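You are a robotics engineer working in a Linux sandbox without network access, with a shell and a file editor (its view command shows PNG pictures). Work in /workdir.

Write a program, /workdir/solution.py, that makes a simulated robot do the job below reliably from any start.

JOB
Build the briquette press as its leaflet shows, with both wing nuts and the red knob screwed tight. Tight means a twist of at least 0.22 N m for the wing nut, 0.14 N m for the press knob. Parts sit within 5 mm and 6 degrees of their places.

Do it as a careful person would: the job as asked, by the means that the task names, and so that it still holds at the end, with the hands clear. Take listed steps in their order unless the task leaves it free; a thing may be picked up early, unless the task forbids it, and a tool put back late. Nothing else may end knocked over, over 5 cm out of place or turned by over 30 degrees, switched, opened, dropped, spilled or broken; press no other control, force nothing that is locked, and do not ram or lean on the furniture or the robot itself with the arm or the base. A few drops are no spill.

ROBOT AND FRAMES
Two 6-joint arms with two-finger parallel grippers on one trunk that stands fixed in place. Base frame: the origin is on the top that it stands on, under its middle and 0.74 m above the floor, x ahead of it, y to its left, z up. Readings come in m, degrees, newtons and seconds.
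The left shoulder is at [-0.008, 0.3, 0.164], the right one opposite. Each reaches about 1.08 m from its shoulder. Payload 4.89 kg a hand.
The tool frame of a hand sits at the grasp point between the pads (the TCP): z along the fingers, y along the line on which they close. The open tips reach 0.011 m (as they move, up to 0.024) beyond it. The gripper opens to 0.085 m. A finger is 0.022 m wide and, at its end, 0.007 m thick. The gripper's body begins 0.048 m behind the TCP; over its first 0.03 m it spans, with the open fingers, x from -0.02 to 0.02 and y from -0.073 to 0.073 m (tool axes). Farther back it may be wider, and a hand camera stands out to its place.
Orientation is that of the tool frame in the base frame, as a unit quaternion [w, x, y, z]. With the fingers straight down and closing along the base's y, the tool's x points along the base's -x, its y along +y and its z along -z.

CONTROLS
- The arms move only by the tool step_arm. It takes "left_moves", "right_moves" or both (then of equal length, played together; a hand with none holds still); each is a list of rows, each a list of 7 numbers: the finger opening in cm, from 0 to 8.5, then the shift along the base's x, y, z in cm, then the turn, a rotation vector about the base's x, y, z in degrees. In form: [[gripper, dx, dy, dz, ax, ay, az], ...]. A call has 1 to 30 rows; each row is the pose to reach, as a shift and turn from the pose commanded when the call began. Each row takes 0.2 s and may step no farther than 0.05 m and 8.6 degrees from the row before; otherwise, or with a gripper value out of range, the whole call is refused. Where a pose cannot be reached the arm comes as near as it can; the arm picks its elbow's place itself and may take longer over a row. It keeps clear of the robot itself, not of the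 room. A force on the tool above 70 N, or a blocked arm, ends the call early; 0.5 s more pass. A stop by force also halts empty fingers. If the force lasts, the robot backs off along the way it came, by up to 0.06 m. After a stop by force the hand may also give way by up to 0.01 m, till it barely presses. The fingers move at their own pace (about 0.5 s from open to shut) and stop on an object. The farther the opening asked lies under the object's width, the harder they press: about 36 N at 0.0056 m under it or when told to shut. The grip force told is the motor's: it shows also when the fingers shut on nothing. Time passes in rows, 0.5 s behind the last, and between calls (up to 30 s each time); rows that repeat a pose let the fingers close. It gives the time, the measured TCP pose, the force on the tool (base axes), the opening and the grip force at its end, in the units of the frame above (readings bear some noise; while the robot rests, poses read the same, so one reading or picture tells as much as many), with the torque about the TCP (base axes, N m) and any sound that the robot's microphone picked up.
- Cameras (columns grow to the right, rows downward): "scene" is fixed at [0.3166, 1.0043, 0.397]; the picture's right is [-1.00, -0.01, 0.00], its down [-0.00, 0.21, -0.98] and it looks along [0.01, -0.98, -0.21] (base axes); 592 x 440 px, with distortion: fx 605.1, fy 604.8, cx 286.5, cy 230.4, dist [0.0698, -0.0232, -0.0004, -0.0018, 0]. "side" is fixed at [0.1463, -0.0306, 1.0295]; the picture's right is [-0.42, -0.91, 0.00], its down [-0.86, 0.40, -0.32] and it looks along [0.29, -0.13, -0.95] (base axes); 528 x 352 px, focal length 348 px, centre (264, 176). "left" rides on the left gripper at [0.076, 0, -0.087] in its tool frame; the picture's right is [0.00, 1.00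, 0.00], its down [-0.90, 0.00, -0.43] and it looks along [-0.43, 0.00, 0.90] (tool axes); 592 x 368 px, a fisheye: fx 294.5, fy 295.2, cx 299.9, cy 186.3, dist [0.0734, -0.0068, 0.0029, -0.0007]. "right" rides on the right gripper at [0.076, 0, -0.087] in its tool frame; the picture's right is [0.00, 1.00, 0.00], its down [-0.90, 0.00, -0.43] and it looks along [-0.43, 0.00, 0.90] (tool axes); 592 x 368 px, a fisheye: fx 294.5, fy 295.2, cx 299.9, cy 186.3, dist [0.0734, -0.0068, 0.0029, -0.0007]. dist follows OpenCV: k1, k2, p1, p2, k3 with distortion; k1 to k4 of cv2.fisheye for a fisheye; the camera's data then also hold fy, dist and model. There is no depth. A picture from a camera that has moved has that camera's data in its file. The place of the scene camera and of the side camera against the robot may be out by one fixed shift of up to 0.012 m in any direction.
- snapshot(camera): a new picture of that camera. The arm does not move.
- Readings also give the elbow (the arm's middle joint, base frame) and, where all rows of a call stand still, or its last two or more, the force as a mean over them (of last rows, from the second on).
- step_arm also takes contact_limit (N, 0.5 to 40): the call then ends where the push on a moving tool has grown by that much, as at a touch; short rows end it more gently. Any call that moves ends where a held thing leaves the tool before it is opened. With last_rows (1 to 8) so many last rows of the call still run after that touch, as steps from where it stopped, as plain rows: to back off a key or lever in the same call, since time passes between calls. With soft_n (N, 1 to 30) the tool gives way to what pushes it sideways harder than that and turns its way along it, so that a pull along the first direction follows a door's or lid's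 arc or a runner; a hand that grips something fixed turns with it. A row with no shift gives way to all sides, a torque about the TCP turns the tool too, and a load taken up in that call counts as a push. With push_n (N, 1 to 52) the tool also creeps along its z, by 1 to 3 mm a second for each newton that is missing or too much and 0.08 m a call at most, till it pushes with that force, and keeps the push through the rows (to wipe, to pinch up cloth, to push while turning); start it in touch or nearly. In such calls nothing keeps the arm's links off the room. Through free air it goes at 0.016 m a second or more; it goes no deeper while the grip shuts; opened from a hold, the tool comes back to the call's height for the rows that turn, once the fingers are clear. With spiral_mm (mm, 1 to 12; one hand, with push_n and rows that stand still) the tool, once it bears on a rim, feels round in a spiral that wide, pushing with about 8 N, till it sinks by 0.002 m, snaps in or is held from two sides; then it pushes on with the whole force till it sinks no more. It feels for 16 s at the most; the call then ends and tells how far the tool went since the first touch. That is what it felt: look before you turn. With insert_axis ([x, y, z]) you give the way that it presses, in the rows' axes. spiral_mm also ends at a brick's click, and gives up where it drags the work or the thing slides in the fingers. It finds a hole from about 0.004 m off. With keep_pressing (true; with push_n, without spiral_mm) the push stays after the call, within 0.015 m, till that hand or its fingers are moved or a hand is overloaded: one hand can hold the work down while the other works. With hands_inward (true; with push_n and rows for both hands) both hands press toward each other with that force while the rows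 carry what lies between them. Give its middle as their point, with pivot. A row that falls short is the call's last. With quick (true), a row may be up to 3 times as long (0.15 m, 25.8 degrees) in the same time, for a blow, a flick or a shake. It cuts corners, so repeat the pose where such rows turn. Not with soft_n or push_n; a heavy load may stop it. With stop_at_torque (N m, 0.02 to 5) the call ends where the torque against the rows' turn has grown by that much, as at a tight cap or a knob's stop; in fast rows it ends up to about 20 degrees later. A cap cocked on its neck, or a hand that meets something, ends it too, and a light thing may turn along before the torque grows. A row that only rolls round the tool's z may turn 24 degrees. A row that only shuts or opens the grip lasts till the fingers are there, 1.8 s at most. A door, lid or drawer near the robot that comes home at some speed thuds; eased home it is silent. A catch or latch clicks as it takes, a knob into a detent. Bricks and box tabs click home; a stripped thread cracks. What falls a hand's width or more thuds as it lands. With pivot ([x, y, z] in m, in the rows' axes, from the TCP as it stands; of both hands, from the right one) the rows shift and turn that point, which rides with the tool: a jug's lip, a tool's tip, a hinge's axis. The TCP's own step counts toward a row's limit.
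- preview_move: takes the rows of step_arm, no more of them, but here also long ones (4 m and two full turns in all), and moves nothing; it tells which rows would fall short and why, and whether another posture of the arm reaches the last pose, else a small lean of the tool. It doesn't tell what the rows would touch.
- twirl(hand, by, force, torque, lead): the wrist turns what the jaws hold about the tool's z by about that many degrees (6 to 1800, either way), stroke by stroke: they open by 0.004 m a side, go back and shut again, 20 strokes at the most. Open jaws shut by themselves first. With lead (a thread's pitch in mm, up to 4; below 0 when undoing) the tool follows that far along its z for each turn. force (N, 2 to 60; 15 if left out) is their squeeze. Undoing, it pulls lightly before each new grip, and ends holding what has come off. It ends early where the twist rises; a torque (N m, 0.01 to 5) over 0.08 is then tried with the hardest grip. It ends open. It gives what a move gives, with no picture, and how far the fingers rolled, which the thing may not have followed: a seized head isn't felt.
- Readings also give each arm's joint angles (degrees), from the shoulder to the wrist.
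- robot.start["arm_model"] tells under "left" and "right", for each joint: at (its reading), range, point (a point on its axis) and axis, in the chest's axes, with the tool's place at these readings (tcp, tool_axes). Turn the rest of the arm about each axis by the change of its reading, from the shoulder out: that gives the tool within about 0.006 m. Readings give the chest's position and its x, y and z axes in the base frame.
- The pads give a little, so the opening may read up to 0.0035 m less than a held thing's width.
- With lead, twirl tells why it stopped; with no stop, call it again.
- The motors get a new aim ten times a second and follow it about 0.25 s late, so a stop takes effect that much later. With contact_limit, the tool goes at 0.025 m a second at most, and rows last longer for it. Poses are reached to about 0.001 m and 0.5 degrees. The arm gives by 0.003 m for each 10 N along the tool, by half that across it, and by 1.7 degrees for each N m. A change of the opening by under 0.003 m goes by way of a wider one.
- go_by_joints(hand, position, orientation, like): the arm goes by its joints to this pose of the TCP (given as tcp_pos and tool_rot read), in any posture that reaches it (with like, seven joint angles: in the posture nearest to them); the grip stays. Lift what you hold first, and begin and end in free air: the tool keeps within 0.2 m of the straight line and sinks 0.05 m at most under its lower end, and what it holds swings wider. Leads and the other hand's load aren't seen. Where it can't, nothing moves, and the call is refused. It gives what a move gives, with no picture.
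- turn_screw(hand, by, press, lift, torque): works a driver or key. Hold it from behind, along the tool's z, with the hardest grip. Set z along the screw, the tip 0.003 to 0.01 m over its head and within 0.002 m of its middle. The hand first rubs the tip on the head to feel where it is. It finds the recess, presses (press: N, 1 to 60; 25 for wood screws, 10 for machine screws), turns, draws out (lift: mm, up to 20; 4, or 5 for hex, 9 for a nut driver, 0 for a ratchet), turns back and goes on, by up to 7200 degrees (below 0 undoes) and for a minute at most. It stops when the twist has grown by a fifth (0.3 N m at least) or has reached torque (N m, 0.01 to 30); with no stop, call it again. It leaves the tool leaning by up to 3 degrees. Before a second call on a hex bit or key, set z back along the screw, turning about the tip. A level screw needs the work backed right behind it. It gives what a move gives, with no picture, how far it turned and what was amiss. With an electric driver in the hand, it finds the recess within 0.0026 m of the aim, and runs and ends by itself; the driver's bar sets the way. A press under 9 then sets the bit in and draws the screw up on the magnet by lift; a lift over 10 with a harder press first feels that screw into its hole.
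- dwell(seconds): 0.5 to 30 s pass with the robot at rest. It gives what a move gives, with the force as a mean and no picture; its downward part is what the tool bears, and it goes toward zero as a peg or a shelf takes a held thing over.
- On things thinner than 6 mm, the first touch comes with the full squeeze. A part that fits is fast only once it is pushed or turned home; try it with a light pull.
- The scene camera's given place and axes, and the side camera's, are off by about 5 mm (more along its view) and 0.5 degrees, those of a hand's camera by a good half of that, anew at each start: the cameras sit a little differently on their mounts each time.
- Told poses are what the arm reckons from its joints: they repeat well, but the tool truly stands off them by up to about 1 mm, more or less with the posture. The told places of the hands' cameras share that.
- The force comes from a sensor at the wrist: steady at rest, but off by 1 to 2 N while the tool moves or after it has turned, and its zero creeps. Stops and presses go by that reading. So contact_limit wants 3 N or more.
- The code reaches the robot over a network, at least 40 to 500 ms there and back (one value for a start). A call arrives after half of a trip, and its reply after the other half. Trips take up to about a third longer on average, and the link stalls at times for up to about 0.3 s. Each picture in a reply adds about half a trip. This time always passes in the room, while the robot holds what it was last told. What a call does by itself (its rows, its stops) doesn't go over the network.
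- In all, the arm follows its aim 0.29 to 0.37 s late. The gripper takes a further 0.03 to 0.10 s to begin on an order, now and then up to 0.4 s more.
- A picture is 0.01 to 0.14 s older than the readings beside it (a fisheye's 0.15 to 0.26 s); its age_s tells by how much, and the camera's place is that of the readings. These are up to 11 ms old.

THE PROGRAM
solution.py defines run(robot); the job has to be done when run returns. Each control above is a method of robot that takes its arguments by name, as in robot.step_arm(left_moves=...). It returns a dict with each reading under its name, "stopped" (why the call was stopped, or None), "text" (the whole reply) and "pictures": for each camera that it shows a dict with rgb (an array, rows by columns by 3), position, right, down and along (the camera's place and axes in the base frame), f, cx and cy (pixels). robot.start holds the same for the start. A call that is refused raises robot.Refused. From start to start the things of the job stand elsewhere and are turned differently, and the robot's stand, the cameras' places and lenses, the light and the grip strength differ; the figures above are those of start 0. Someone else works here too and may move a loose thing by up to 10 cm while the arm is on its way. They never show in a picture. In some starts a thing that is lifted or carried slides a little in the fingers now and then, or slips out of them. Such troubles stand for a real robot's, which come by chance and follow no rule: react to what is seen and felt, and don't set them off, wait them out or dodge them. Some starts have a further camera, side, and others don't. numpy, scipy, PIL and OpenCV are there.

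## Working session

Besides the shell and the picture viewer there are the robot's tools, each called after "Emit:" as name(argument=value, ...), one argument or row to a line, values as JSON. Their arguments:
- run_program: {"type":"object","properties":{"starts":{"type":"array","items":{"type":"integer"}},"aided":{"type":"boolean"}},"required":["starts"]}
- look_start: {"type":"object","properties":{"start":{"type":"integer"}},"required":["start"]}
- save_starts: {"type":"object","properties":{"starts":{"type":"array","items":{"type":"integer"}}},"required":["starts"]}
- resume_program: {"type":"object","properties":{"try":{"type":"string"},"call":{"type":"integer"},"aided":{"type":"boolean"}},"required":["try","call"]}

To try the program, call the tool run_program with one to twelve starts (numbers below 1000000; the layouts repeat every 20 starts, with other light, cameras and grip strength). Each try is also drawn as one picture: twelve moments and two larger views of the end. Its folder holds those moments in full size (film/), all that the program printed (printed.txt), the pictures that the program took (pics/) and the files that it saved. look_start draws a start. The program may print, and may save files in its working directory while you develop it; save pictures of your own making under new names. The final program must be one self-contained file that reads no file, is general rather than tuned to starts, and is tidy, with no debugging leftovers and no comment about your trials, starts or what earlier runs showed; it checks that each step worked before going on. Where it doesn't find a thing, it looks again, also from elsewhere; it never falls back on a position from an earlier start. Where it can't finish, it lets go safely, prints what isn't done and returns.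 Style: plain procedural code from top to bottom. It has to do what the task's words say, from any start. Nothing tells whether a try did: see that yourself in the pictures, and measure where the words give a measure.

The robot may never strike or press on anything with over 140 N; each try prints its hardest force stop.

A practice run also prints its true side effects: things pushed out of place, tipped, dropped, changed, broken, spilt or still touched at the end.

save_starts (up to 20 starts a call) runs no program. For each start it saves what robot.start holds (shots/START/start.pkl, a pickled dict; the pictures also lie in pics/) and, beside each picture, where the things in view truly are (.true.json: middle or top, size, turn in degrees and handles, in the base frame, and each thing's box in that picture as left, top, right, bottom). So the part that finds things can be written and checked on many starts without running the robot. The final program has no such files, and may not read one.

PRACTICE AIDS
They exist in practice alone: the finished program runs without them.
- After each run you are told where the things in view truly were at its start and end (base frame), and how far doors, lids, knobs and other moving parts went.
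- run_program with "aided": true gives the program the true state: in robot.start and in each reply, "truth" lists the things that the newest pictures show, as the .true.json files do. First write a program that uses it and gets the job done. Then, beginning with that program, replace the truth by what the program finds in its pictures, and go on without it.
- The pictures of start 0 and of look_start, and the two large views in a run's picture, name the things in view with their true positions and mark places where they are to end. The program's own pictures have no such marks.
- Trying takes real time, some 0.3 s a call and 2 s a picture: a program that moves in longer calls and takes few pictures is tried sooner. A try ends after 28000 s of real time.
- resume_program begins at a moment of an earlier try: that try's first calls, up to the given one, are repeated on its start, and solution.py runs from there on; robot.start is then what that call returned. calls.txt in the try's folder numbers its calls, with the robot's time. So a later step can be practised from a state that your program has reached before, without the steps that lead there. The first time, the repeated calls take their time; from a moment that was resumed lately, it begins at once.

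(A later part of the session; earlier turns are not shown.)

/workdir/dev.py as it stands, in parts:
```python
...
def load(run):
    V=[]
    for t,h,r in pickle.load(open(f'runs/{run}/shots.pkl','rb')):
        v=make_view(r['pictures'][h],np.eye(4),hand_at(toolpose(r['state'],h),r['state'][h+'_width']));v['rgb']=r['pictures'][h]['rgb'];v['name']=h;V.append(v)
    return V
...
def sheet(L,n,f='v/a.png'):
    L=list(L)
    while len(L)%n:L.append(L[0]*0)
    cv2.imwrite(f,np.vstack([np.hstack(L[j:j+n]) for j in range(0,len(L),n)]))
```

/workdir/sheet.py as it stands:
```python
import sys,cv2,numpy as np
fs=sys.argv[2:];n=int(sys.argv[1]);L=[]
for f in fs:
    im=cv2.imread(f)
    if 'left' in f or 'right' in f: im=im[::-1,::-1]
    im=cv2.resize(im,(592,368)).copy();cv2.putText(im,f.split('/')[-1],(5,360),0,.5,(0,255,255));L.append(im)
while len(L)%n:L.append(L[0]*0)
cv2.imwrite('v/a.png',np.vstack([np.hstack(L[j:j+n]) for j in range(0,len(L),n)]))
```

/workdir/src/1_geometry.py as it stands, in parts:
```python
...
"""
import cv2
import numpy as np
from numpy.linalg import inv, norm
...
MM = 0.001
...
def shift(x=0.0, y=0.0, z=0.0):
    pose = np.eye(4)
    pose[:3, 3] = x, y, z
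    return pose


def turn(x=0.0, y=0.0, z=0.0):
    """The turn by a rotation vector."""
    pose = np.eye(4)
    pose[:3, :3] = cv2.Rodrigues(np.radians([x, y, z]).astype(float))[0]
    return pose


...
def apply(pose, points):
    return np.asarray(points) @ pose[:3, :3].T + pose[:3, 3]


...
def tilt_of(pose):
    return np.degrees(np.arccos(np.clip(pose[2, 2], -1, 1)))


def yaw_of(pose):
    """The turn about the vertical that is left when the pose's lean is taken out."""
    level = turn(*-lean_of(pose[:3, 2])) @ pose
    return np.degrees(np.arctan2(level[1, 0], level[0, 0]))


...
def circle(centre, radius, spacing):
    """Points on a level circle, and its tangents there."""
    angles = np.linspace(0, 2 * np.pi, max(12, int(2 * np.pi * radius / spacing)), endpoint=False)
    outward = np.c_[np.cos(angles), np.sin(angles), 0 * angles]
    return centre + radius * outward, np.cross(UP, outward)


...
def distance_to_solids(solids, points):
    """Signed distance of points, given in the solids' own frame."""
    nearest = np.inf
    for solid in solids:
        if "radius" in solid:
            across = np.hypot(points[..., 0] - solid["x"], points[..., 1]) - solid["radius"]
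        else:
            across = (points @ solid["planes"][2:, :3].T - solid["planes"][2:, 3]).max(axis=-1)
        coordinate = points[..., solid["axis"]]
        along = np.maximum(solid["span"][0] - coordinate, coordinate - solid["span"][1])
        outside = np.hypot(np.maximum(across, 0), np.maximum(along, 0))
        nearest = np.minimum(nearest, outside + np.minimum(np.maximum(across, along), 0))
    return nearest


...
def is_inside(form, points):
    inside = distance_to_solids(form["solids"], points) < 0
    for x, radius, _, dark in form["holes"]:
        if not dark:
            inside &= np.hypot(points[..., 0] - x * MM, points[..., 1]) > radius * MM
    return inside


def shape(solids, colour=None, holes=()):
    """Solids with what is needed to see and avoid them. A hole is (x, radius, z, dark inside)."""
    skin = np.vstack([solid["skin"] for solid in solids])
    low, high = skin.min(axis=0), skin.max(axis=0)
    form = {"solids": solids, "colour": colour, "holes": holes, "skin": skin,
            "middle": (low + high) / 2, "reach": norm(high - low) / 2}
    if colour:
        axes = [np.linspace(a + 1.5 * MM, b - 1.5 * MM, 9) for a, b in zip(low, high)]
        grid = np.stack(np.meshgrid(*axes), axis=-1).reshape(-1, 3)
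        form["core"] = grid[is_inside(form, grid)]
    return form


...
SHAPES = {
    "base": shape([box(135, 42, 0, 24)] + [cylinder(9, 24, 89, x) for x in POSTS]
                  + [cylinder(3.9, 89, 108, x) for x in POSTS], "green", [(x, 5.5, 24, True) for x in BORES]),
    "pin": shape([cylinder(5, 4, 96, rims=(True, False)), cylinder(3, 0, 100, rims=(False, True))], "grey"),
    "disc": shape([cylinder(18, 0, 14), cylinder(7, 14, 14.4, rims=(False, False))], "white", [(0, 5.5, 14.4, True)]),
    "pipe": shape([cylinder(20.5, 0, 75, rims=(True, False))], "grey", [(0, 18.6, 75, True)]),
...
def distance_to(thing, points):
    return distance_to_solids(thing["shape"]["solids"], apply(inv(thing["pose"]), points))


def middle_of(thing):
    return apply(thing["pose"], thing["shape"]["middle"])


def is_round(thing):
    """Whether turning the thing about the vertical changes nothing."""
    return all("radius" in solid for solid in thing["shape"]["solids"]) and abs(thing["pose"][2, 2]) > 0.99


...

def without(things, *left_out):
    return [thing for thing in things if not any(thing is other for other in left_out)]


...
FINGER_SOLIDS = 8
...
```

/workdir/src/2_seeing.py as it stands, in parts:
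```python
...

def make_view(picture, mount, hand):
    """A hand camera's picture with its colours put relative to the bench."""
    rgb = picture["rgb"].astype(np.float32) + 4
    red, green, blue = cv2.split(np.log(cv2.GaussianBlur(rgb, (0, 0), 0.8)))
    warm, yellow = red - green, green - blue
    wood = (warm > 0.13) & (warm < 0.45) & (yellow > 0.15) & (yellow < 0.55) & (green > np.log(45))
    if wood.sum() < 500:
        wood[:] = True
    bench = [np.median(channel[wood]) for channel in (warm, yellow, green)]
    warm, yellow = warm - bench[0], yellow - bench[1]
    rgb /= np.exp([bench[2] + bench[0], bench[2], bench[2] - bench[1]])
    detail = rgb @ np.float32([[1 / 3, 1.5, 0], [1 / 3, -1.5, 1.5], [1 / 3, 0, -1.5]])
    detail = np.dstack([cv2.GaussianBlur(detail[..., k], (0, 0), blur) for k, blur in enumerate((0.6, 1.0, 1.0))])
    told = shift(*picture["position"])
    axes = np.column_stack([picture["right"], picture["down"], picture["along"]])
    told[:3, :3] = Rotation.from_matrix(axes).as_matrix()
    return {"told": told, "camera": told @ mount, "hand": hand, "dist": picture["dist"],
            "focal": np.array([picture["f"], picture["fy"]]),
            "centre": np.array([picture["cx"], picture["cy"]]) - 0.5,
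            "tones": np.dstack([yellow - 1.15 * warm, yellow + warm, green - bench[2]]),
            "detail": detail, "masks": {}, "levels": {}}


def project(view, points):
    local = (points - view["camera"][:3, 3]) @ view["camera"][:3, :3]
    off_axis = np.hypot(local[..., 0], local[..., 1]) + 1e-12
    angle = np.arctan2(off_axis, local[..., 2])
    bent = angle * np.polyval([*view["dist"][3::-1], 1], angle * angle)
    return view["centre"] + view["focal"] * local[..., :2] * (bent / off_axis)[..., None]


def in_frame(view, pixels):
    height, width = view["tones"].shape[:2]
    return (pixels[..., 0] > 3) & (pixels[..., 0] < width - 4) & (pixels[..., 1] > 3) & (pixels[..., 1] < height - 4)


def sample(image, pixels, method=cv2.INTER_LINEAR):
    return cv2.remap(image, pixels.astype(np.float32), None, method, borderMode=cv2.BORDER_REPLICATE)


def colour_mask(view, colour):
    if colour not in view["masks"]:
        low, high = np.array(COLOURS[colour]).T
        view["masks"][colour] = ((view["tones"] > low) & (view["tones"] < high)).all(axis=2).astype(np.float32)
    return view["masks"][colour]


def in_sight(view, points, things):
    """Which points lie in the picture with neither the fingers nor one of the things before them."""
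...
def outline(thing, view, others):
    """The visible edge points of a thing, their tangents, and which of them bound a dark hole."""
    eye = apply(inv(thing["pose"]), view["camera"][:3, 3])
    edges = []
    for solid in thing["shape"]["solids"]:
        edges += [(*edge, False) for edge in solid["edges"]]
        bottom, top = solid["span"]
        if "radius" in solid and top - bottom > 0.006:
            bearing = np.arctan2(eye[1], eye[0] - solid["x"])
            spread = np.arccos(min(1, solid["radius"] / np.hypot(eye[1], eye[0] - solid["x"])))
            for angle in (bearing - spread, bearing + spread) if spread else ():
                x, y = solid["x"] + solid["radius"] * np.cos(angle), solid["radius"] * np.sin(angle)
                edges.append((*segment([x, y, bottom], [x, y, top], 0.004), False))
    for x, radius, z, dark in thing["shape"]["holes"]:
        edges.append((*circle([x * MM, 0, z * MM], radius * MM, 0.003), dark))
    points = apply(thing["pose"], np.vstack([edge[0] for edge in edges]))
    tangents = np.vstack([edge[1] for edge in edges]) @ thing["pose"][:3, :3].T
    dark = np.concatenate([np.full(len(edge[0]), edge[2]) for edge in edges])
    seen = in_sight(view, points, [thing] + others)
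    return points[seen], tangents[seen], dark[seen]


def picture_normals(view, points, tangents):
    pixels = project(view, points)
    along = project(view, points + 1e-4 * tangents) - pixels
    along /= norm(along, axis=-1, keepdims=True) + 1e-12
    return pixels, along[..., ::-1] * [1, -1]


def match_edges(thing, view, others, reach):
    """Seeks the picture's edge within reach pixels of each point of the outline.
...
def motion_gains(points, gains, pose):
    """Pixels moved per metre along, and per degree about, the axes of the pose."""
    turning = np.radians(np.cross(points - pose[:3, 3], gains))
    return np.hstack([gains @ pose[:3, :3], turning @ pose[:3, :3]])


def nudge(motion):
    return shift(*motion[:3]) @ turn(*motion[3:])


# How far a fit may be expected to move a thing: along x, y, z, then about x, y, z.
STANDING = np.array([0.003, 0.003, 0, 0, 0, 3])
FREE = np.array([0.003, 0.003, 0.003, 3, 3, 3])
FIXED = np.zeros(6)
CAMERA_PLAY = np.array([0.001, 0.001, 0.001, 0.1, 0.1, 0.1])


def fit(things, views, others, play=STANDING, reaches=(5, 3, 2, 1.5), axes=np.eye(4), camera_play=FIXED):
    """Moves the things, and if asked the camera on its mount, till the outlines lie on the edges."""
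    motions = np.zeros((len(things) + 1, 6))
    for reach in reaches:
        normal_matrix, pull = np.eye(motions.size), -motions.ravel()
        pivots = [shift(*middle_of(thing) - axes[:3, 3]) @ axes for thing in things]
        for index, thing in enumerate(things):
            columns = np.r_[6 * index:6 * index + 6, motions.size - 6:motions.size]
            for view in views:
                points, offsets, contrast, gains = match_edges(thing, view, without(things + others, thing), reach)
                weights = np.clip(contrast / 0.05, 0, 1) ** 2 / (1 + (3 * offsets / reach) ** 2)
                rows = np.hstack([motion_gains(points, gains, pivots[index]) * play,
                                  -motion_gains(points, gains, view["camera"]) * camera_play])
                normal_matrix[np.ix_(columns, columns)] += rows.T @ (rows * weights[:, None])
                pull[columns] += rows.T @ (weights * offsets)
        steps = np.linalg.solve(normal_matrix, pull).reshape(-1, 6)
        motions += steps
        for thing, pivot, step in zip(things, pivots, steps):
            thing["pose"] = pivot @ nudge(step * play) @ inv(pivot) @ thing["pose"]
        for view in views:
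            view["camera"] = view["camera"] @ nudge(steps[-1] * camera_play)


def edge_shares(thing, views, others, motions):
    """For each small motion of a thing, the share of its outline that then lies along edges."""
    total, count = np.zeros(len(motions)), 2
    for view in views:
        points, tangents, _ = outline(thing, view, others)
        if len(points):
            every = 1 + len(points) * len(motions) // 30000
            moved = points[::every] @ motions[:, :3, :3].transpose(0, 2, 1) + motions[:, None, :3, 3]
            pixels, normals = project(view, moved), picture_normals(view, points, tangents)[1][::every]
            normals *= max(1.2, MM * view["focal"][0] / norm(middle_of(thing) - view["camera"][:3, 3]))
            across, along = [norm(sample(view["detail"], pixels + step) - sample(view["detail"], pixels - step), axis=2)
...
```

View /workdir/v/a.png

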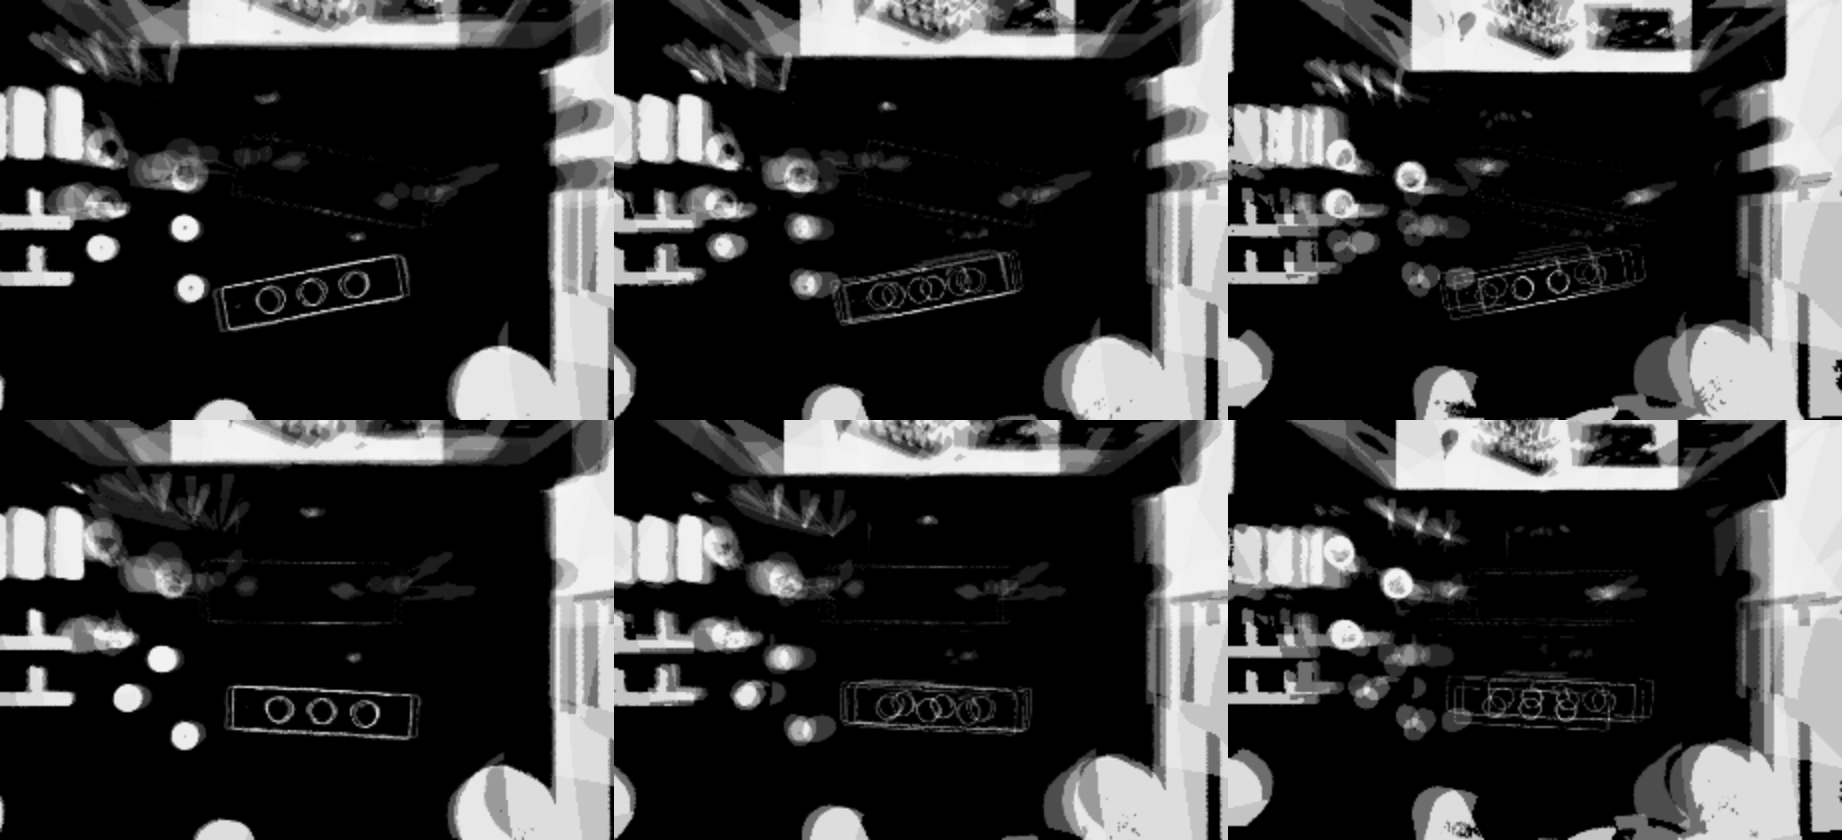

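```bash
cd /workdir && python - <<'E'
import pickle,json
for s in (0,7):
    d=pickle.load(open(f'shots/{s}/start.pkl','rb'))
    print([k for k in d]) if s==0 else None
    m=d['arm_model']
    for h in m if s==0 else ['right']:
        print(h)
        if isinstance(m[h],dict):
            for k,v in m[h].items():
                if k=='joints':
                    for j in v: print('   ',j)
                else: print('  ',k,v)
        else: print(m[h])
    print(d['chest position'],d['chest axes'])
for s in range(20):
    d=pickle.load(open(f'shots/{s}/start.pkl','rb'))
    print(s,d['left_tcp_pos'],d['right_tcp_pos'],d['left_joint angles'][::6],d['right_joint angles'][::6],list(d['pictures']).count('side'))
E
grep -h "fall short" runs/*/printed.txt | cut -c1-700 | head -4
```

```text
['stopped', 'text', 'clock', 'left_tcp_pos', 'left_tool_rot', 'left_force', 'left_wrist_torque', 'left_width', 'left_grip_force', 'left_joint angles', 'left_elbow', 'right_tcp_pos', 'right_tool_rot', 'right_force', 'right_wrist_torque', 'right_width', 'right_grip_force', 'right_joint angles', 'right_elbow', 'chest position', 'chest axes', 'pictures', 'arm_model']
left
   at [29.51, 22.08, 0.0, 64.71, 86.84, 89.99, 29.54]
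   range [[-170.0, 170.0], [-95.0, 112.0], [0.0, 0.0], [2.0, 164.0], [-66.0, 273.0], [-170.0, 170.0], [-175.0, 175.0]]
   point [[0.06, 0.42, 0.0], [-0.008, 0.2999, 0.0], [-0.008, 0.2999, 0.0], [0.1956, 0.3352, 0.3939], [0.5362, 0.1424, 0.4158], [0.4737, 0.0319, 0.4158], [0.5607, -0.0174, 0.3159]]
   axis [[0.0, 0.0, -1.0], [0.4926, 0.8703, 0.0], [0.0, 0.0, 0.0], [0.4926, 0.8703, 0.0], [-0.4926, -0.8703, 0.0], [0.8703, -0.4926, 0.0008], [-0.0006, 0.0006, 1.0]]
   slides [False, False, False, False, False, False, False]
   tcp [0.5608, -0.0175, 0.1738]
   tool_axes [[-1.0, -0.0005, -0.0006], [-0.0005, 1.0, -0.0006], [0.0006, -0.0006, -1.0]]
right
   at [-34.73, 1.41, 0.0, 96.56, 98.08, 90.07, -34.78]
   range [[-170.0, 170.0], [-95.0, 112.0], [0.0, 0.0], [2.0, 164.0], [-66.0, 273.0], [-170.0, 170.0], [-175.0, 175.0]]
   point [[0.06, -0.42, 0.0], [0.1386, -0.3066, 0.0], [0.1386, -0.3066, 0.0], [0.0726, -0.4202, 0.4249], [0.3916, -0.6413, 0.3706], [0.464, -0.537, 0.3706], [0.5462, -0.5941, 0.2708]]
   axis [[0.0, 0.0, 1.0], [0.5697, 0.8219, 0.0], [0.0, 0.0, 0.0], [0.5697, 0.8219, 0.0], [-0.5697, -0.8219, 0.0], [-0.8219, 0.5697, -0.002], [0.0009, -0.0021, -1.0]]
   slides [False, False, False, False, False, False, False]
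   tcp [0.5464, -0.5944, 0.1287]
   tool_axes [[-1.0, -0.0008, -0.0009], [-0.0008, 1.0, -0.0021], [0.0009, -0.0021, -1.0]]
[-0.0001, -0.0002, 0.1639] [[1.0, 0.0004, 0.0], [-0.0004, 1.0, 0.0], [0.0, 0.0, 1.0]]
right
   at [-36.36, -13.85, 0.0, 102.87, 89.06, 89.94, -36.42]
   range [[-170.0, 170.0], [-95.0, 112.0], [0.0, 0.0], [2.0, 164.0], [-66.0, 273.0], [-170.0, 170.0], [-175.0, 175.0]]
   point [[0.06, -0.42, 0.0], [0.1418, -0.3089, 0.0], [0.1418, -0.3089, 0.0], [-0.0178, -0.354, 0.4127], [0.2979, -0.5864, 0.4194], [0.3731, -0.4842, 0.4194], [0.4538, -0.5434, 0.3194]]
   axis [[0.0, 0.0, 1.0], [0.5929, 0.8053, 0.0], [0.0, 0.0, 0.0], [0.5929, 0.8053, 0.0], [-0.5929, -0.8053, 0.0], [-0.8053, 0.5929, -0.0006], [0.0011, 0.0005, -1.0]]
   slides [False, False, False, False, False, False, False]
   tcp [0.454, -0.5433, 0.1774]
   tool_axes [[-1.0, -0.0011, -0.0011], [-0.0011, 1.0, 0.0005], [0.0011, 0.0005, -1.0]]
[-0.0002, 0.0001, 0.164] [[1.0, 0.0004, 0.0], [-0.0004, 1.0, 0.0], [0.0, 0.0, 1.0]]
0 [0.5605, -0.0175, 0.338] [0.5467, -0.5941, 0.2926] [29.5, 29.5] [-34.7, -34.8] 1
1 [0.4725, -0.0447, 0.2491] [0.4774, -0.5861, 0.3197] [36.0, 36.0] [-39.1, -39.1] 1
2 [0.4724, -0.0489, 0.2466] [0.4577, -0.5882, 0.2548] [36.3, 36.2] [-41.0, -41.1] 1
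3 [0.3839, -0.0606, 0.3434] [0.4194, -0.5944, 0.2634] [42.7, 42.6] [-45.5, -45.6] 1
4 [0.4742, -0.0241, 0.2983] [0.4517, -0.6496, 0.3251] [34.2, 34.3] [-47.6, -47.6] 1
5 [0.4723, -0.0474, 0.2595] [0.4842, -0.5288, 0.2693] [36.2, 36.2] [-32.3, -32.3] 1
6 [0.384, -0.0599, 0.3218] [0.3285, -0.5043, 0.3366] [42.6, 42.7] [-45.9, -46.0] 1
7 [0.4741, -0.0229, 0.2464] [0.4543, -0.5432, 0.3414] [34.2, 34.2] [-36.4, -36.4] 1
8 [0.4737, -0.0289, 0.2959] [0.4413, -0.5176, 0.2673] [34.7, 34.6] [-34.3, -34.4] 1
9 [0.4702, -0.0655, 0.2576] [0.5551, -0.5839, 0.3036] [37.7, 37.7] [-33.2, -33.1] 1
10 [0.5602, -0.0246, 0.321] [0.4627, -0.6019, 0.3139] [30.1, 30.1] [-41.9, -42.0] 1
11 [0.4746, -0.0107, 0.2506] [0.5216, -0.6006, 0.3147] [33.2, 33.2] [-37.1, -37.1] 1
12 [0.4753, -0.0053, 0.288] [0.4079, -0.5611, 0.316] [32.7, 32.8] [-43.0, -43.0] 1
13 [0.5607, -0.0069, 0.3373] [0.3389, -0.4939, 0.3011] [28.7, 28.7] [-42.5, -42.5] 1
14 [0.3829, -0.0635, 0.2928] [0.4538, -0.5183, 0.3418] [42.9, 43.0] [-33.3, -33.4] 1
15 [0.386, -0.0427, 0.3302] [0.4094, -0.6141, 0.2572] [41.1, 41.1] [-48.7, -48.7] 1
16 [0.3833, -0.064, 0.3417] [0.4209, -0.5613, 0.2519] [43.0, 43.0] [-41.6, -41.7] 1
17 [0.561, -0.0032, 0.329] [0.4958, -0.5899, 0.288] [28.4, 28.4] [-37.9, -38.0] 1
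18 [0.4666, -0.087, 0.2702] [0.4097, -0.5171, 0.2952] [39.4, 39.4] [-37.2, -37.2] 1
19 [0.3882, -0.0153, 0.3541] [0.4484, -0.5197, 0.2874] [38.7, 38.7] [-33.9, -33.9] 1
right [0.2, -0.367, 0.028] 0 {'stopped': None, 'right hand would fall short': "row 1, 2 (row 1: the arm would meet the robot's body; short by 0.021 m and 8.0 degrees; no clear posture reaches the last pose from here; it does with the tool turned by [-21.0, 21.0, 0.0] degrees about the base axes)"}
right [0.26, -0.335, 0.028] 0 {'stopped': None, 'right hand would fall short': "row 2 (row 2: the arm would meet the robot's body; short by 0.074 m and 0.0 degrees; no clear posture reaches the last pose from here; it does with the tool turned by [-11.0, 11.0, 0.0] degrees about the base axes)"}
right [0.28, -0.346, 0.028] 0 {'stopped': None, 'right hand would fall short': "row 2 (row 2: the arm would meet the robot's body; short by 0.019 m and 0.0 degrees; no clear posture reaches the last pose from here; it does with the tool turned by [-15.0, 0.0, 0.0] degrees about the base axes)"}
```

```bash
cd /workdir && tail -22 runs/010_start0/printed.txt | cut -c1-230; echo; tail -28 runs/010_start0/solution.py; tail -5 runs/010_start0/calls.txt | cut -c1-200; grep -n -i -B2 -A3 "left the tool" runs/*/printed.txt | cut -c1-260 | head -30
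```

```text
stroke t 310.8 p [0.4041, -0.2445, 0.1282] F [0.9, 7.8, 3.3] M [-0.78, 0.49, 0.0] w 0.0181 35.3 {}
98.4
   TRUTH [('press base', [0.405, -0.131, 0.054], -90.0, 0), ('wing nut', [0.404, -0.245, 0.113], -91.0, 0), ('wing nut', [0.201, -0.367, 0.013], -16.0, 0)]
stroke t 317.5 p [0.4043, -0.2444, 0.1275] F [0.6, 7.1, 3.0] M [-0.68, 0.61, 0.0] w 0.0181 35.6 {}
98.7
   TRUTH [('press base', [0.405, -0.131, 0.054], -90.0, 0), ('wing nut', [0.404, -0.245, 0.112], 89.0, 0), ('wing nut', [0.201, -0.367, 0.013], -16.0, 0)]
STOP stopped in row 8 (right hand): the torque grew by the amount asked; the commanded pose is now the measured one
stroke t 324.1 p [0.4047, -0.2459, 0.1275] F [4.1, 3.8, 2.4] M [-0.76, 0.46, -0.32] w 0.0175 35.4 {}
80.3
   TRUTH [('press base', [0.405, -0.131, 0.054], -90.0, 0), ('wing nut', [0.404, -0.245, 0.112], -62.0, 0), ('wing nut', [0.201, -0.367, 0.013], -16.0, 0)]
tight t 325.9 p [0.4046, -0.2459, 0.1275] F [3.3, 4.0, 3.8] M [-0.8, 0.44, -0.15] w 0.0173 35.6 {}
86.0
   TRUTH [('press base', [0.405, -0.131, 0.054], -90.0, 0), ('wing nut', [0.404, -0.245, 0.112], -62.0, 0), ('wing nut', [0.201, -0.367, 0.013], -16.0, 0)]
tight t 327.6 p [0.4045, -0.2459, 0.1274] F [3.7, 4.0, 2.9] M [-0.82, 0.44, 0.12] w 0.0167 35.6 {}
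91.5
   TRUTH [('press base', [0.405, -0.131, 0.054], -90.0, 0), ('wing nut', [0.404, -0.245, 0.112], -62.0, 0), ('wing nut', [0.201, -0.367, 0.013], -16.0, 0)]
tight t 329.2 p [0.4045, -0.2454, 0.1274] F [5.3, 4.4, 3.2] M [-0.75, 0.59, 0.34] w 0.0173 35.8 {}
96.9
   TRUTH [('press base', [0.405, -0.131, 0.054], -90.0, 0), ('wing nut', [0.404, -0.245, 0.112], -62.0, 0), ('wing nut', [0.201, -0.367, 0.013], -16.0, 0)]
twirl t 340.4 p [0.4043, -0.2452, 0.1274] F [3.6, 3.9, 3.0] M [-0.81, 0.38, -0.04] w 0.0267 0.0 {'fingers rolled': 0.0, 'strokes': 2}
   TRUTH [('press base', [0.405, -0.131, 0.054], -90.0, 0), ('wing nut', [0.404, -0.245, 0.112], -71.0, 0), ('wing nut', [0.201, -0.367, 0.013], -16.0, 0)]
the twist at the wrist rose to the torque asked for [6.4, -8.9, 0.0, 132.0, 122.8, 89.7, 103.3]

    move(h,[*xy,ztip+tip(w)+.03],R);move(h,[*xy,ztip+tip(w)],R,step=.005,contact_limit=6)
    move(h,[*xy,ztip+tip(w)],R,g=0,hold=1);rep(h,'grip')
    move(h,[*xy,H],R,step=.02)
def put(h,xy,z,w,yaw,pre,op=.8,H=.2,lim=8):
    R=rz(yaw)@DOWN
    move(h,[*xy,H],DOWN);move(h,[*xy,H],R);move(h,[*xy,z+pre],R,hold=2);rep(h,'above');snap(h,'above')
    move(h,[*xy,z-.003],R,step=.005,contact_limit=lim);rep(h,'down %.4f'%z)
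    if op:
        move(h,g=w*100+op);move(h,[*xy,H],R,step=.02)
B=np.array([.40495,-.131]);u=np.array([np.cos(np.radians(-90.2)),np.sin(np.radians(-90.2))])
def tr(*names):
    print('   TRUTH',[(t['name'],t['centre'],t['yaw'],t['tilt']) for t in S['r']['truth'] if t['name'].split()[-1] in names])
def rows(h,R,**kw):
    S['r']=S['robot'].step_arm(**{h+'_moves':[[float(x) for x in r] for r in R]},**kw);S['g'][h]=R[-1][0]
    if S['r']['stopped']: print('STOP',S['r']['stopped'][:120])
    return S['r']
def run(robot):
    init(robot);h='right';S['g'][h]=0
    rows(h,[[0,0,0,0,0,0,-20*k] for k in range(1,4)]);tr('nut')
    for i in range(16):
        rows(h,[[5.2,0,0,0,0,0,0]]+[[5.2,0,0,0,0,0,22.5*k] for k in range(1,9)]+[[5.2,0,0,0,0,0,180],[0,0,0,0,0,0,180]])
        r=rows(h,[[0,0,0,-.0625*k/8,0,0,-22.5*k] for k in range(1,9)],stop_at_torque=.15);rep(h,'stroke');print(r[h+'_joint angles'][-1]);tr('nut','base')
        if r['stopped']:break
    for i in range(3):
        r=rows(h,[[0,0,0,0,0,0,-2*k] for k in range(1,4)]+[[0,0,0,0,0,0,-6]]*2);rep(h,'tight');print(r[h+'_joint angles'][-1]);tr('nut','base')
    S['r']=robot.twirl(hand=h,by=25,lead=1.25,torque=.3);rep(h,'twirl');tr('nut','base');print(S['r']['stopped'],S['r'][h+'_joint angles'])
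    snap(h)
    save()
162 325.9 s step_arm
163 327.6 s step_arm
164 329.2 s step_arm
165 340.4 s twirl
166 340.7 s snapshot
runs/006_start0/printed.txt-21-   TRUTH [('press base', [0.405, -0.133, 0.054], -90.0, 0), ('guide plate', [0.406, -0.111, 0.11], -90.0, 2)]
runs/006_start0/printed.txt-22-grip t 241.5 p [0.3718, -0.3255, 0.0278] F [-0.3, -0.2, -0.2] M [0.04, -0.04, -0.01] w 0.0181 35.6 {}
runs/006_start0/printed.txt:23:STOP stopped in row 8 (right hand): the held thing left the tool; the commanded pose 
runs/006_start0/printed.txt-24-above t 247.4 p [0.4046, -0.2448, 0.142] F [-1.2, -0.8, -0.3] M [0.16, -0.16, -0.01] w 0.0 26.8 {}
runs/006_start0/printed.txt-25-STOP stopped in row 4 (right hand): the force on the tool changed by as much as was a
runs/006_start0/printed.txt-26-down 0.1278 t 249.1 p [0.4048, -0.2458, 0.1319] F [0.2, 0.0, 0.7] M [-0.01, 0.03, 0.0] w 0.0 26.7 {}
```

```bash
cd /workdir && python sheet.py 3 shots/3/pics/*scene.png shots/8/pics/*scene.png shots/13/pics/*scene.png shots/3/pics/*side.png shots/8/pics/*side.png shots/13/pics/*side.png
```

```text
(no output)
```

View /workdir/v/a.png

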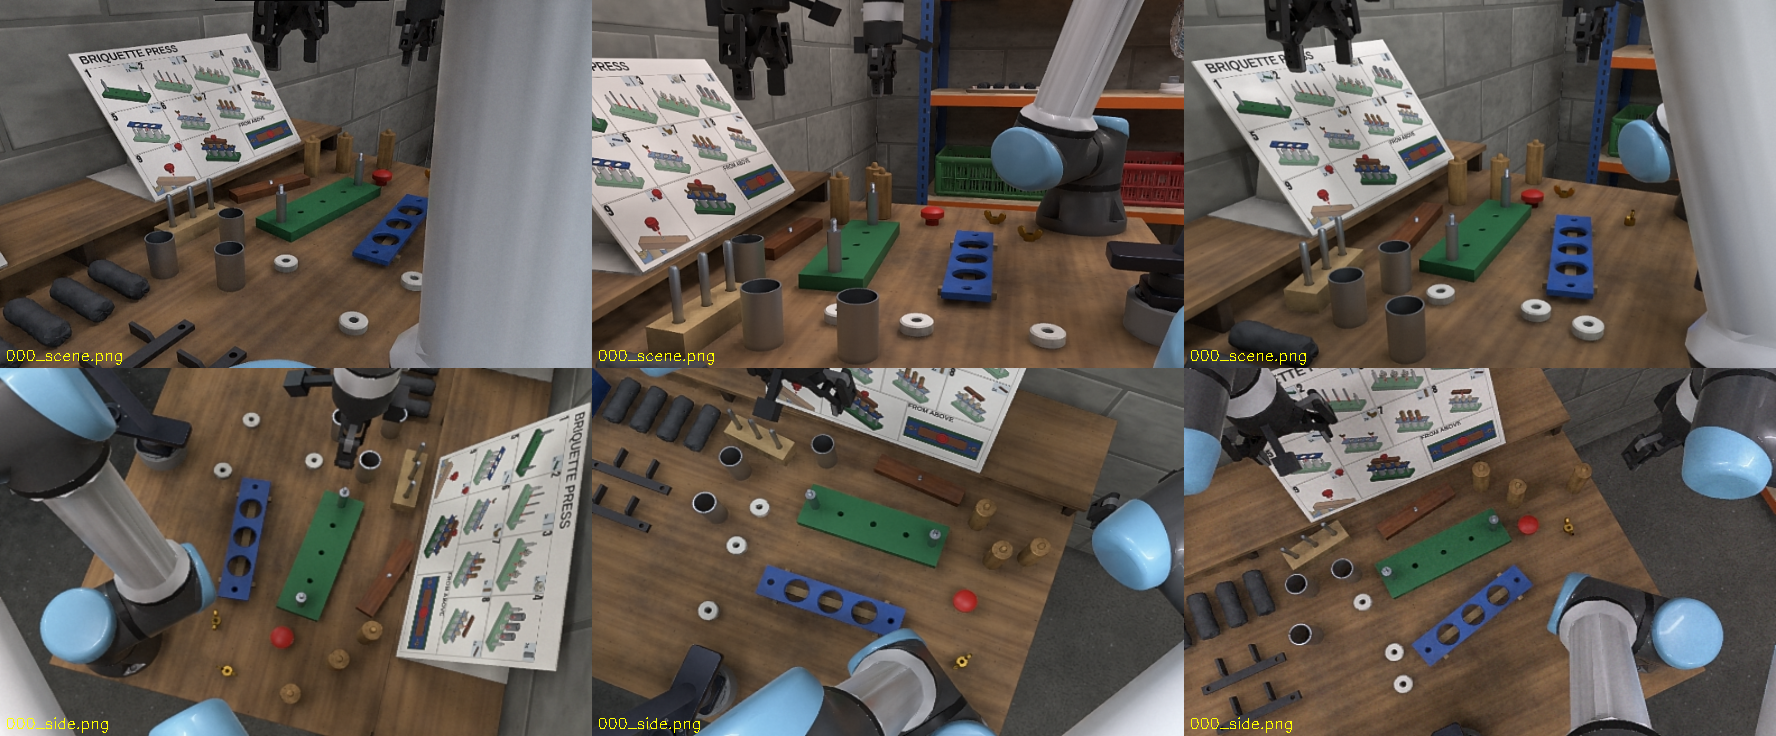

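```bash
cd /workdir && python - <<'E'
p='/workdir/src/2_seeing.py';s=open(p).read()
a=s.index("# How far a fit may be expected")
s=s[:a]+'''# How far a fit may be expected to move a thing: along x, y, z, then about x, y, z.
STANDING = np.array([0.003, 0.003, 0, 0, 0, 3])
FREE = np.array([0.003, 0.003, 0.003, 3, 3, 3])
FIXED = np.zeros(6)
CAMERA_PLAY = np.array([0.001, 0.001, 0.001, 0.1, 0.1, 0.1])


def fit(groups, views, others, play=STANDING, reaches=(4, 3, 2), axes=np.eye(4), camera_play=FIXED):
    """Moves each group of things as one, and if asked the camera on its mount, till the
    outlines lie on the pictures' edges."""
    motions = np.zeros((len(groups) + 1, 6))
    everything = sum(groups, []) + without(others, *sum(groups, []))
    for reach in reaches:
        normal_matrix, pull = np.eye(motions.size), -motions.ravel()
        pivots = [shift(*middle_of(group[0]) - axes[:3, 3]) @ axes for group in groups]
        for index, group in enumerate(groups):
            columns = np.r_[6 * index:6 * index + 6, motions.size - 6:motions.size]
            for thing, view in product(group, views):
                points, offsets, contrast, gains = match_edges(thing, view, everything, reach)
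                weights = np.clip(contrast / 0.05, 0, 1) ** 2 / (1 + (3 * offsets / reach) ** 2)
                rows = np.hstack([motion_gains(points, gains, pivots[index]) * play,
                                  -motion_gains(points, gains, view["camera"]) * camera_play])
                normal_matrix[np.ix_(columns, columns)] += rows.T @ (rows * weights[:, None])
                pull[columns] += rows.T @ (weights * offsets)
        steps = np.linalg.solve(normal_matrix, pull).reshape(-1, 6)
        motions += steps
        for group, pivot, step in zip(groups, pivots, steps):
            move_all(group, pivot @ nudge(step * play) @ inv(pivot))
        for view in views:
            view["camera"] = view["camera"] @ nudge(steps[-1] * camera_play)


def edge_shares(thing, views, others, motions):
    """For each small motion of a thing, the share of its outline that then lies along edges."""
    total, count = np.zeros(len(motions)), 2
    for view in views:
        points, tangents, _ = outline(thing, view, others)
        if len(points):
            every = 1 + len(points) * len(motions) * len(views) // 200000
            moved = points[::every] @ motions[:, :3, :3].transpose(0, 2, 1) + motions[:, None, :3, 3]
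            pixels, normals = project(view, moved), picture_normals(view, points, tangents)[1][::every]
            normals *= max(1.2, MM * view["focal"][0] / norm(middle_of(thing) - view["camera"][:3, 3]))
            across, along = [norm(sample(view["detail"], pixels + step) - sample(view["detail"], pixels - step), axis=2)
                             for step in (normals, normals[:, ::-1] * [1, -1])]
            total += every * np.clip((across - 2 * along - 0.015) / 0.05, 0, 1).sum(axis=1)
            count += every * len(normals)
    return total / count


def best_slide(thing, views, others, axes=np.eye(4), span=0.009, turns=3):
    """The slide in the x-y plane of the axes, with a turn about their z, that brings the
    thing's outline onto the most edges."""
    pivot = shift(*middle_of(thing) - axes[:3, 3]) @ axes
    angles = np.arange(-turns, turns + 1) * np.degrees(0.0018 / thing["shape"]["reach"])
    if thing["shape"]["round"] and abs(thing["pose"][:3, 2] @ axes[:3, 2]) > 0.99:
        angles = [0]
    steps = np.arange(-span, span + 1e-6, 0.0015)
    slides = np.array([shift(x, y) for x, y in product(steps, steps)])
    motions = pivot @ np.vstack([slides @ turn(z=angle) for angle in angles]) @ inv(pivot)
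    return motions[edge_shares(thing, views, others, motions).argmax()]


def colour_share(thing, views, others):
    """The share of a thing's visible body that has its colour, and in how many views it shows."""
    coloured = []
    core = apply(thing["pose"], thing["shape"]["core"])
    for view in views:
        pixels = project(view, core[in_sight(view, core, without(others, thing))]).round().astype(int)
        coloured += list(colour_mask(view, thing["shape"]["colour"])[pixels[:, 1], pixels[:, 0]])
    return sum(coloured) / (len(coloured) + 2), len(coloured) / len(core)


def likeness(thing, views, others):
    """How well the pictures agree that the thing is where it is thought to be; about 1 if it is."""
    edges = edge_shares(thing, views, others, np.eye(4)[None])[0] / USUAL_EDGES.get(thing["kind"], 0.8)
    return edges * min(1, colour_share(thing, views, others)[0] / 0.5)


def pin_down(thing, views, others):
    """Corrects the pose of a thing that is within a centimetre of it; tells whether it is there."""
    thing["pose"] = best_slide(thing, views, others) @ thing["pose"]
    fit([[thing]], views, others, FREE if tilt_of(thing["pose"]) > 5 and len(views) > 2 else STANDING)
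    return likeness(thing, views, others) > LIKELY


# ---------------------------------------------------------------- searching the bench

CELL = 0.003
AREA = np.stack(np.meshgrid(np.arange(0.0, 0.66, CELL), np.arange(-0.58, 0.36, CELL), indexing="ij"), axis=-1)
LEVELS = np.arange(0.005, 0.22, 0.008)


def area_at(height):
    return np.dstack([AREA, np.full(AREA.shape[:2], height)])


def colour_votes(views, colour, height):
    """For each cell of the area, the share of the views that see this colour at this height."""
    votes, voters = 0, 0.3
    for view in views:
        if height not in view["levels"]:
            pixels = project(view, area_at(height)).astype(np.float32)
            view["levels"][height] = pixels, in_frame(view, pixels) & (sample(view["open"], pixels) > 0.5)
        pixels, valid = view["levels"][height]
        votes, voters = votes + valid * sample(colour_mask(view, colour), pixels), voters + valid
    return (votes / voters).astype(np.float32)


def candidates(kind, views, stance, others):
    """Poses of a part in this stance, the likeliest first: its colour fills it and ends around it."""
    form = SHAPES[kind]
    yaws = np.arange(0, 360, 4 if form["reach"] > 0.065 else 10)
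    if abs(stance[2, 2]) > 0.99:
        yaws = yaws[yaws < (1 if form["round"] else 180)]
    heights = apply(stance, form["core"])[:, 2]
    levels = LEVELS[(LEVELS > heights.min() - MM) & (LEVELS < heights.max() + MM)][::-1]
    levels = levels[::1 + len(levels) // 6]
    votes = [colour_votes(views, form["colour"], level) ** 2 for level in levels]
    half = int(form["reach"] / CELL) + 5
    offsets = CELL * np.arange(-half, half + 1)
    grid = np.stack(np.meshgrid(offsets, offsets, levels, indexing="ij"), axis=-1)
    weights = levels - levels.min() + 0.02
    scores = []
    for yaw in yaws:
        local = apply(inv(turn(z=yaw) @ stance), grid)
        inside = weights * is_inside(form, local)
        around = weights * (abs(distance_to_solids(form["solids"], local) - 0.007) < 0.005)
        kernel = inside / (inside.sum() + 1e-9) - around / around.sum()
        scores.append(sum(cv2.filter2D(vote, -1, kernel[..., k], borderType=cv2.BORDER_REPLICATE)
                          for k, vote in enumerate(votes)))
    score, best_yaw = np.max(scores, axis=0), np.argmax(scores, axis=0)
    for shelf in of_kind(others, "shelf"):
        score[distance_to(shelf, area_at(0.07)) < 0] *= 0.3
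    while score.max() > 0.08:
        cell = np.unravel_index(score.argmax(), score.shape)
        yield shift(*AREA[cell]) @ turn(z=yaws[best_yaw[cell]]) @ stance
        score[norm(AREA - AREA[cell], axis=2) < max(0.02, form["reach"] / 3)] = 0


def overlaps(thing, others):
    core = apply(thing["pose"], thing["shape"]["core"])
    return any(is_inside(other["shape"], apply(inv(other["pose"]), core)).mean() > 0.3 for other in others)


def find(kind, count, views, others, stances):
    """Up to count parts of a kind in the views, apart from the things that are already known."""
    rated = []
    for stance in stances:
        guesses = (new_thing(kind, pose) for pose in candidates(kind, views, stance, others))
        for thing in islice((guess for guess in guesses if not overlaps(guess, others)), 30):
            sure = [other for rating, other in rated if rating > SURE]
            if len(sure) == count:
                return sure
            if pin_down(thing, views, others + sure) and not overlaps(thing, sure):
                rated.append((likeness(thing, views, others + sure), thing))
    found = []
    for _, thing in sorted(rated, key=lambda entry: -entry[0]):
        if len(found) < count and not overlaps(thing, others + found):
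            found.append(thing)
    return found


def find_shelf(views):
    """The shelf behind the parts, placed by the lower edge of the leaflet that stands on it."""
    paper = (colour_votes(views, "white", 0.074) > 0.55).astype(np.uint8)
    paper = cv2.morphologyEx(paper, cv2.MORPH_OPEN, np.ones((1, 25), np.uint8))
    columns = np.flatnonzero(paper.any(axis=0))
    if len(columns) < 60:
        return []
    shelf = new_thing("shelf", shift(np.median(AREA[paper.argmax(axis=0)[columns], columns, 0]) - CELL / 2))
    fit([[shelf]], views, [], np.array([0.003, 0, 0, 0, 0, 0.2]))
    return [shelf]


def find_clutter(views, things):
    """Points that no view shows as bare bench and that belong to no known thing."""
    points = np.vstack([area_at(level)[::2, ::2][colour_votes(views, "bench", level)[::2, ::2] < 0.05]
                        for level in LEVELS[np.r_[0:5, 6:20:2]]])
    for thing in things:
        points = points[distance_to(thing, points) > 0.01]
    points = points[sum(in_sight(view, points, things) for view in views) >= 2]
    form = {"solids": [], "holes": (), "skin": points, "middle": np.zeros(3), "reach": 1.0}
    return {"kind": "clutter", "shape": form, "pose": np.eye(4), "seated": False}
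'''
s=s.replace('''    return {"told": told, "camera": told @ mount, "hand": hand,''','''    view = {"told": told, "camera": told @ mount, "hand": hand,''')
s=s.replace('''"masks": {}, "levels": {}}
''','''"masks": {}, "levels": {}}
    beside_fingers = np.ones(green.shape, np.float32)
    for solid in hand["shape"]["solids"][:FINGER_SOLIDS]:
        pixels = project(view, apply(hand["pose"], solid["skin"]))
        cv2.fillConvexPoly(beside_fingers, cv2.convexHull(pixels.astype(np.int32)), 0)
    view["open"] = cv2.erode(beside_fingers, np.ones((21, 21), np.uint8))
    return view
''')
s=s.replace("seen = in_sight(view, points, [thing] + others)","seen = in_sight(view, points, [thing] + without(others, thing))")
s=s.replace('''

def make_view(''','''# The share of a part's outline that usually shows as edges, where that is less than most of it.
USUAL_EDGES = {"pin": 0.6, "nut": 0.55, "plunger": 0.7}
LIKELY, SURE = 0.6, 0.85


def make_view(''',1)
open(p,'w').write(s)

p='/workdir/src/1_geometry.py';s=open(p).read()
s=s.replace('import cv2\n','from itertools import islice, product\n\nimport cv2\n',1)
a=s.index("def is_round(thing)");b=s.index("def without(")
s=s[:a]+'''def skin_of(thing):
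    return apply(thing["pose"], thing["shape"]["skin"])


def new_thing(kind, pose):
    return {"kind": kind, "shape": SHAPES[kind], "pose": pose, "seated": kind == "base"}


def resting(kind, roll=0, height=0.0):
    """The pose of a part that is rolled about its x axis and rests at this height."""
    pose = turn(x=roll) @ shift(z=-SHAPES[kind]["middle"][2])
    return shift(z=height - apply(pose, SHAPES[kind]["skin"])[:, 2].min()) @ pose


def move_all(things, motion):
    for thing in things:
        thing["pose"] = motion @ thing["pose"]


def of_kind(things, kind):
    return [thing for thing in things if thing["kind"] == kind]


'''+s[b:]
s=s.replace('''"skin": skin,
            "middle"''','''"skin": skin,
            "round": all("radius" in solid for solid in solids),
            "middle"''')
s=s.replace("    nearest = np.inf\n","    nearest = np.full(points.shape[:-1], np.inf)\n")
open(p,'w').write(s)
E
cat > t_shelf.py <<'E'
from dev import *
L=[]
for s in (11,12,14,17,9,4):
    V=load(f'008_start{s}');W=[new_thing(k,p) for k,p in pickle.load(open(f'v/world{s}.pkl','rb'))][:-1]
    for h in('left','right'): fit([[w] for w in W[:2]],[v for v in V if v['name']==h],[],reaches=(9,7,5,3,2,1.5),camera_play=CAMERA_PLAY)
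    sh=find_shelf(V)[0]
    # edge energy for lines along y at (x,z)
    xs=np.arange(-20,25,.5);zs=np.arange(30,95,.5);E=np.zeros((len(zs),len(xs)))
    X,Z=np.meshgrid(xs,zs)
    for v in V:
        for y in np.arange(-.45,.3,.02):
            if not in_sight(v,apply(sh['pose'],[[-.01,y,.06]]),W)[0]:continue
            P=apply(sh['pose'],np.dstack([X*MM,X*0+y,Z*MM]));px,n=picture_normals(v,P,np.array([0,1.,0]))
            E+=np.minimum(.25,norm(sample(v['detail'],px+.6*n)-sample(v['detail'],px-.6*n),axis=2))
    im=cv2.resize((E/E.max()*255).astype(np.uint8)[::-1],None,fx=3,fy=3);im=cv2.cvtColor(im,cv2.COLOR_GRAY2BGR)
    for x,z in((-5,48),(-5,74),(0,74)):cv2.circle(im,(int((x+20)*6),int((95-z)*6)),2,(0,0,255),-1)
    L.append(im);print(s,sh['pose'][0,3],yaw_of(sh['pose']))
    t0=time.process_time();F=find('pipe',3,V,[w for w in W if w['kind']!='pipe']+[sh],[resting('pipe')]);print([(f['pose'][:2,3]*1000).round() for f in F],time.process_time()-t0)
sheet(L,6)
W=[w for w in W if w['kind']!='pipe']+F+[sh,new_thing('rest',shift(z=-.012)@W[1]['pose'])]
t0=time.process_time();C=find_clutter(V,W)['shape']['skin'];print(len(C),time.process_time()-t0)
im=np.zeros((660,940,3),np.uint8)
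for t in W[:-2]+W[-1:]:
    for x,y,z in skin_of(t): cv2.circle(im,(int((.36-y)*1000),int((.66-x)*1000)),1,(90,90,90),-1)
for x,y,z in C: cv2.circle(im,(int((.36-y)*1000),int((.66-x)*1000)),2,tuple(map(int,cv2.applyColorMap(np.uint8([[40+z*1400]]),cv2.COLORMAP_JET)[0,0])),-1)
cv2.imwrite('v/b.png',im)
E
python t_shelf.py
```

```text
11 0.5465138406282677 -0.052591656366146926
[array([393.,  39.]), array([326., 118.]), array([390., 171.])] 0.666978587
12 0.5477538656563866 -0.029125337104423447
[array([452.,  92.]), array([419., 157.]), array([351., 131.])] 0.5830654250000005
14 0.5542797569813337 0.05414880134788138
[array([337., 161.]), array([412.,  85.]), array([459., 170.])] 1.0349839110000003
17 0.5501419677015982 0.08713628390112185
[array([422.,  81.]), array([313., 116.]), array([359., 188.])] 0.6173430689999995
9 0.5475762376295736 -0.028854001186737532
[array([410.,  65.]), array([418., 135.]), array([334., 142.])] 0.5623249359999996
4 0.5505382581116787 0.14183680376086202
[array([393.,  64.]), array([353., 170.]), array([426., 168.])] 0.7412464559999989
26789 1.0488774439999986
```

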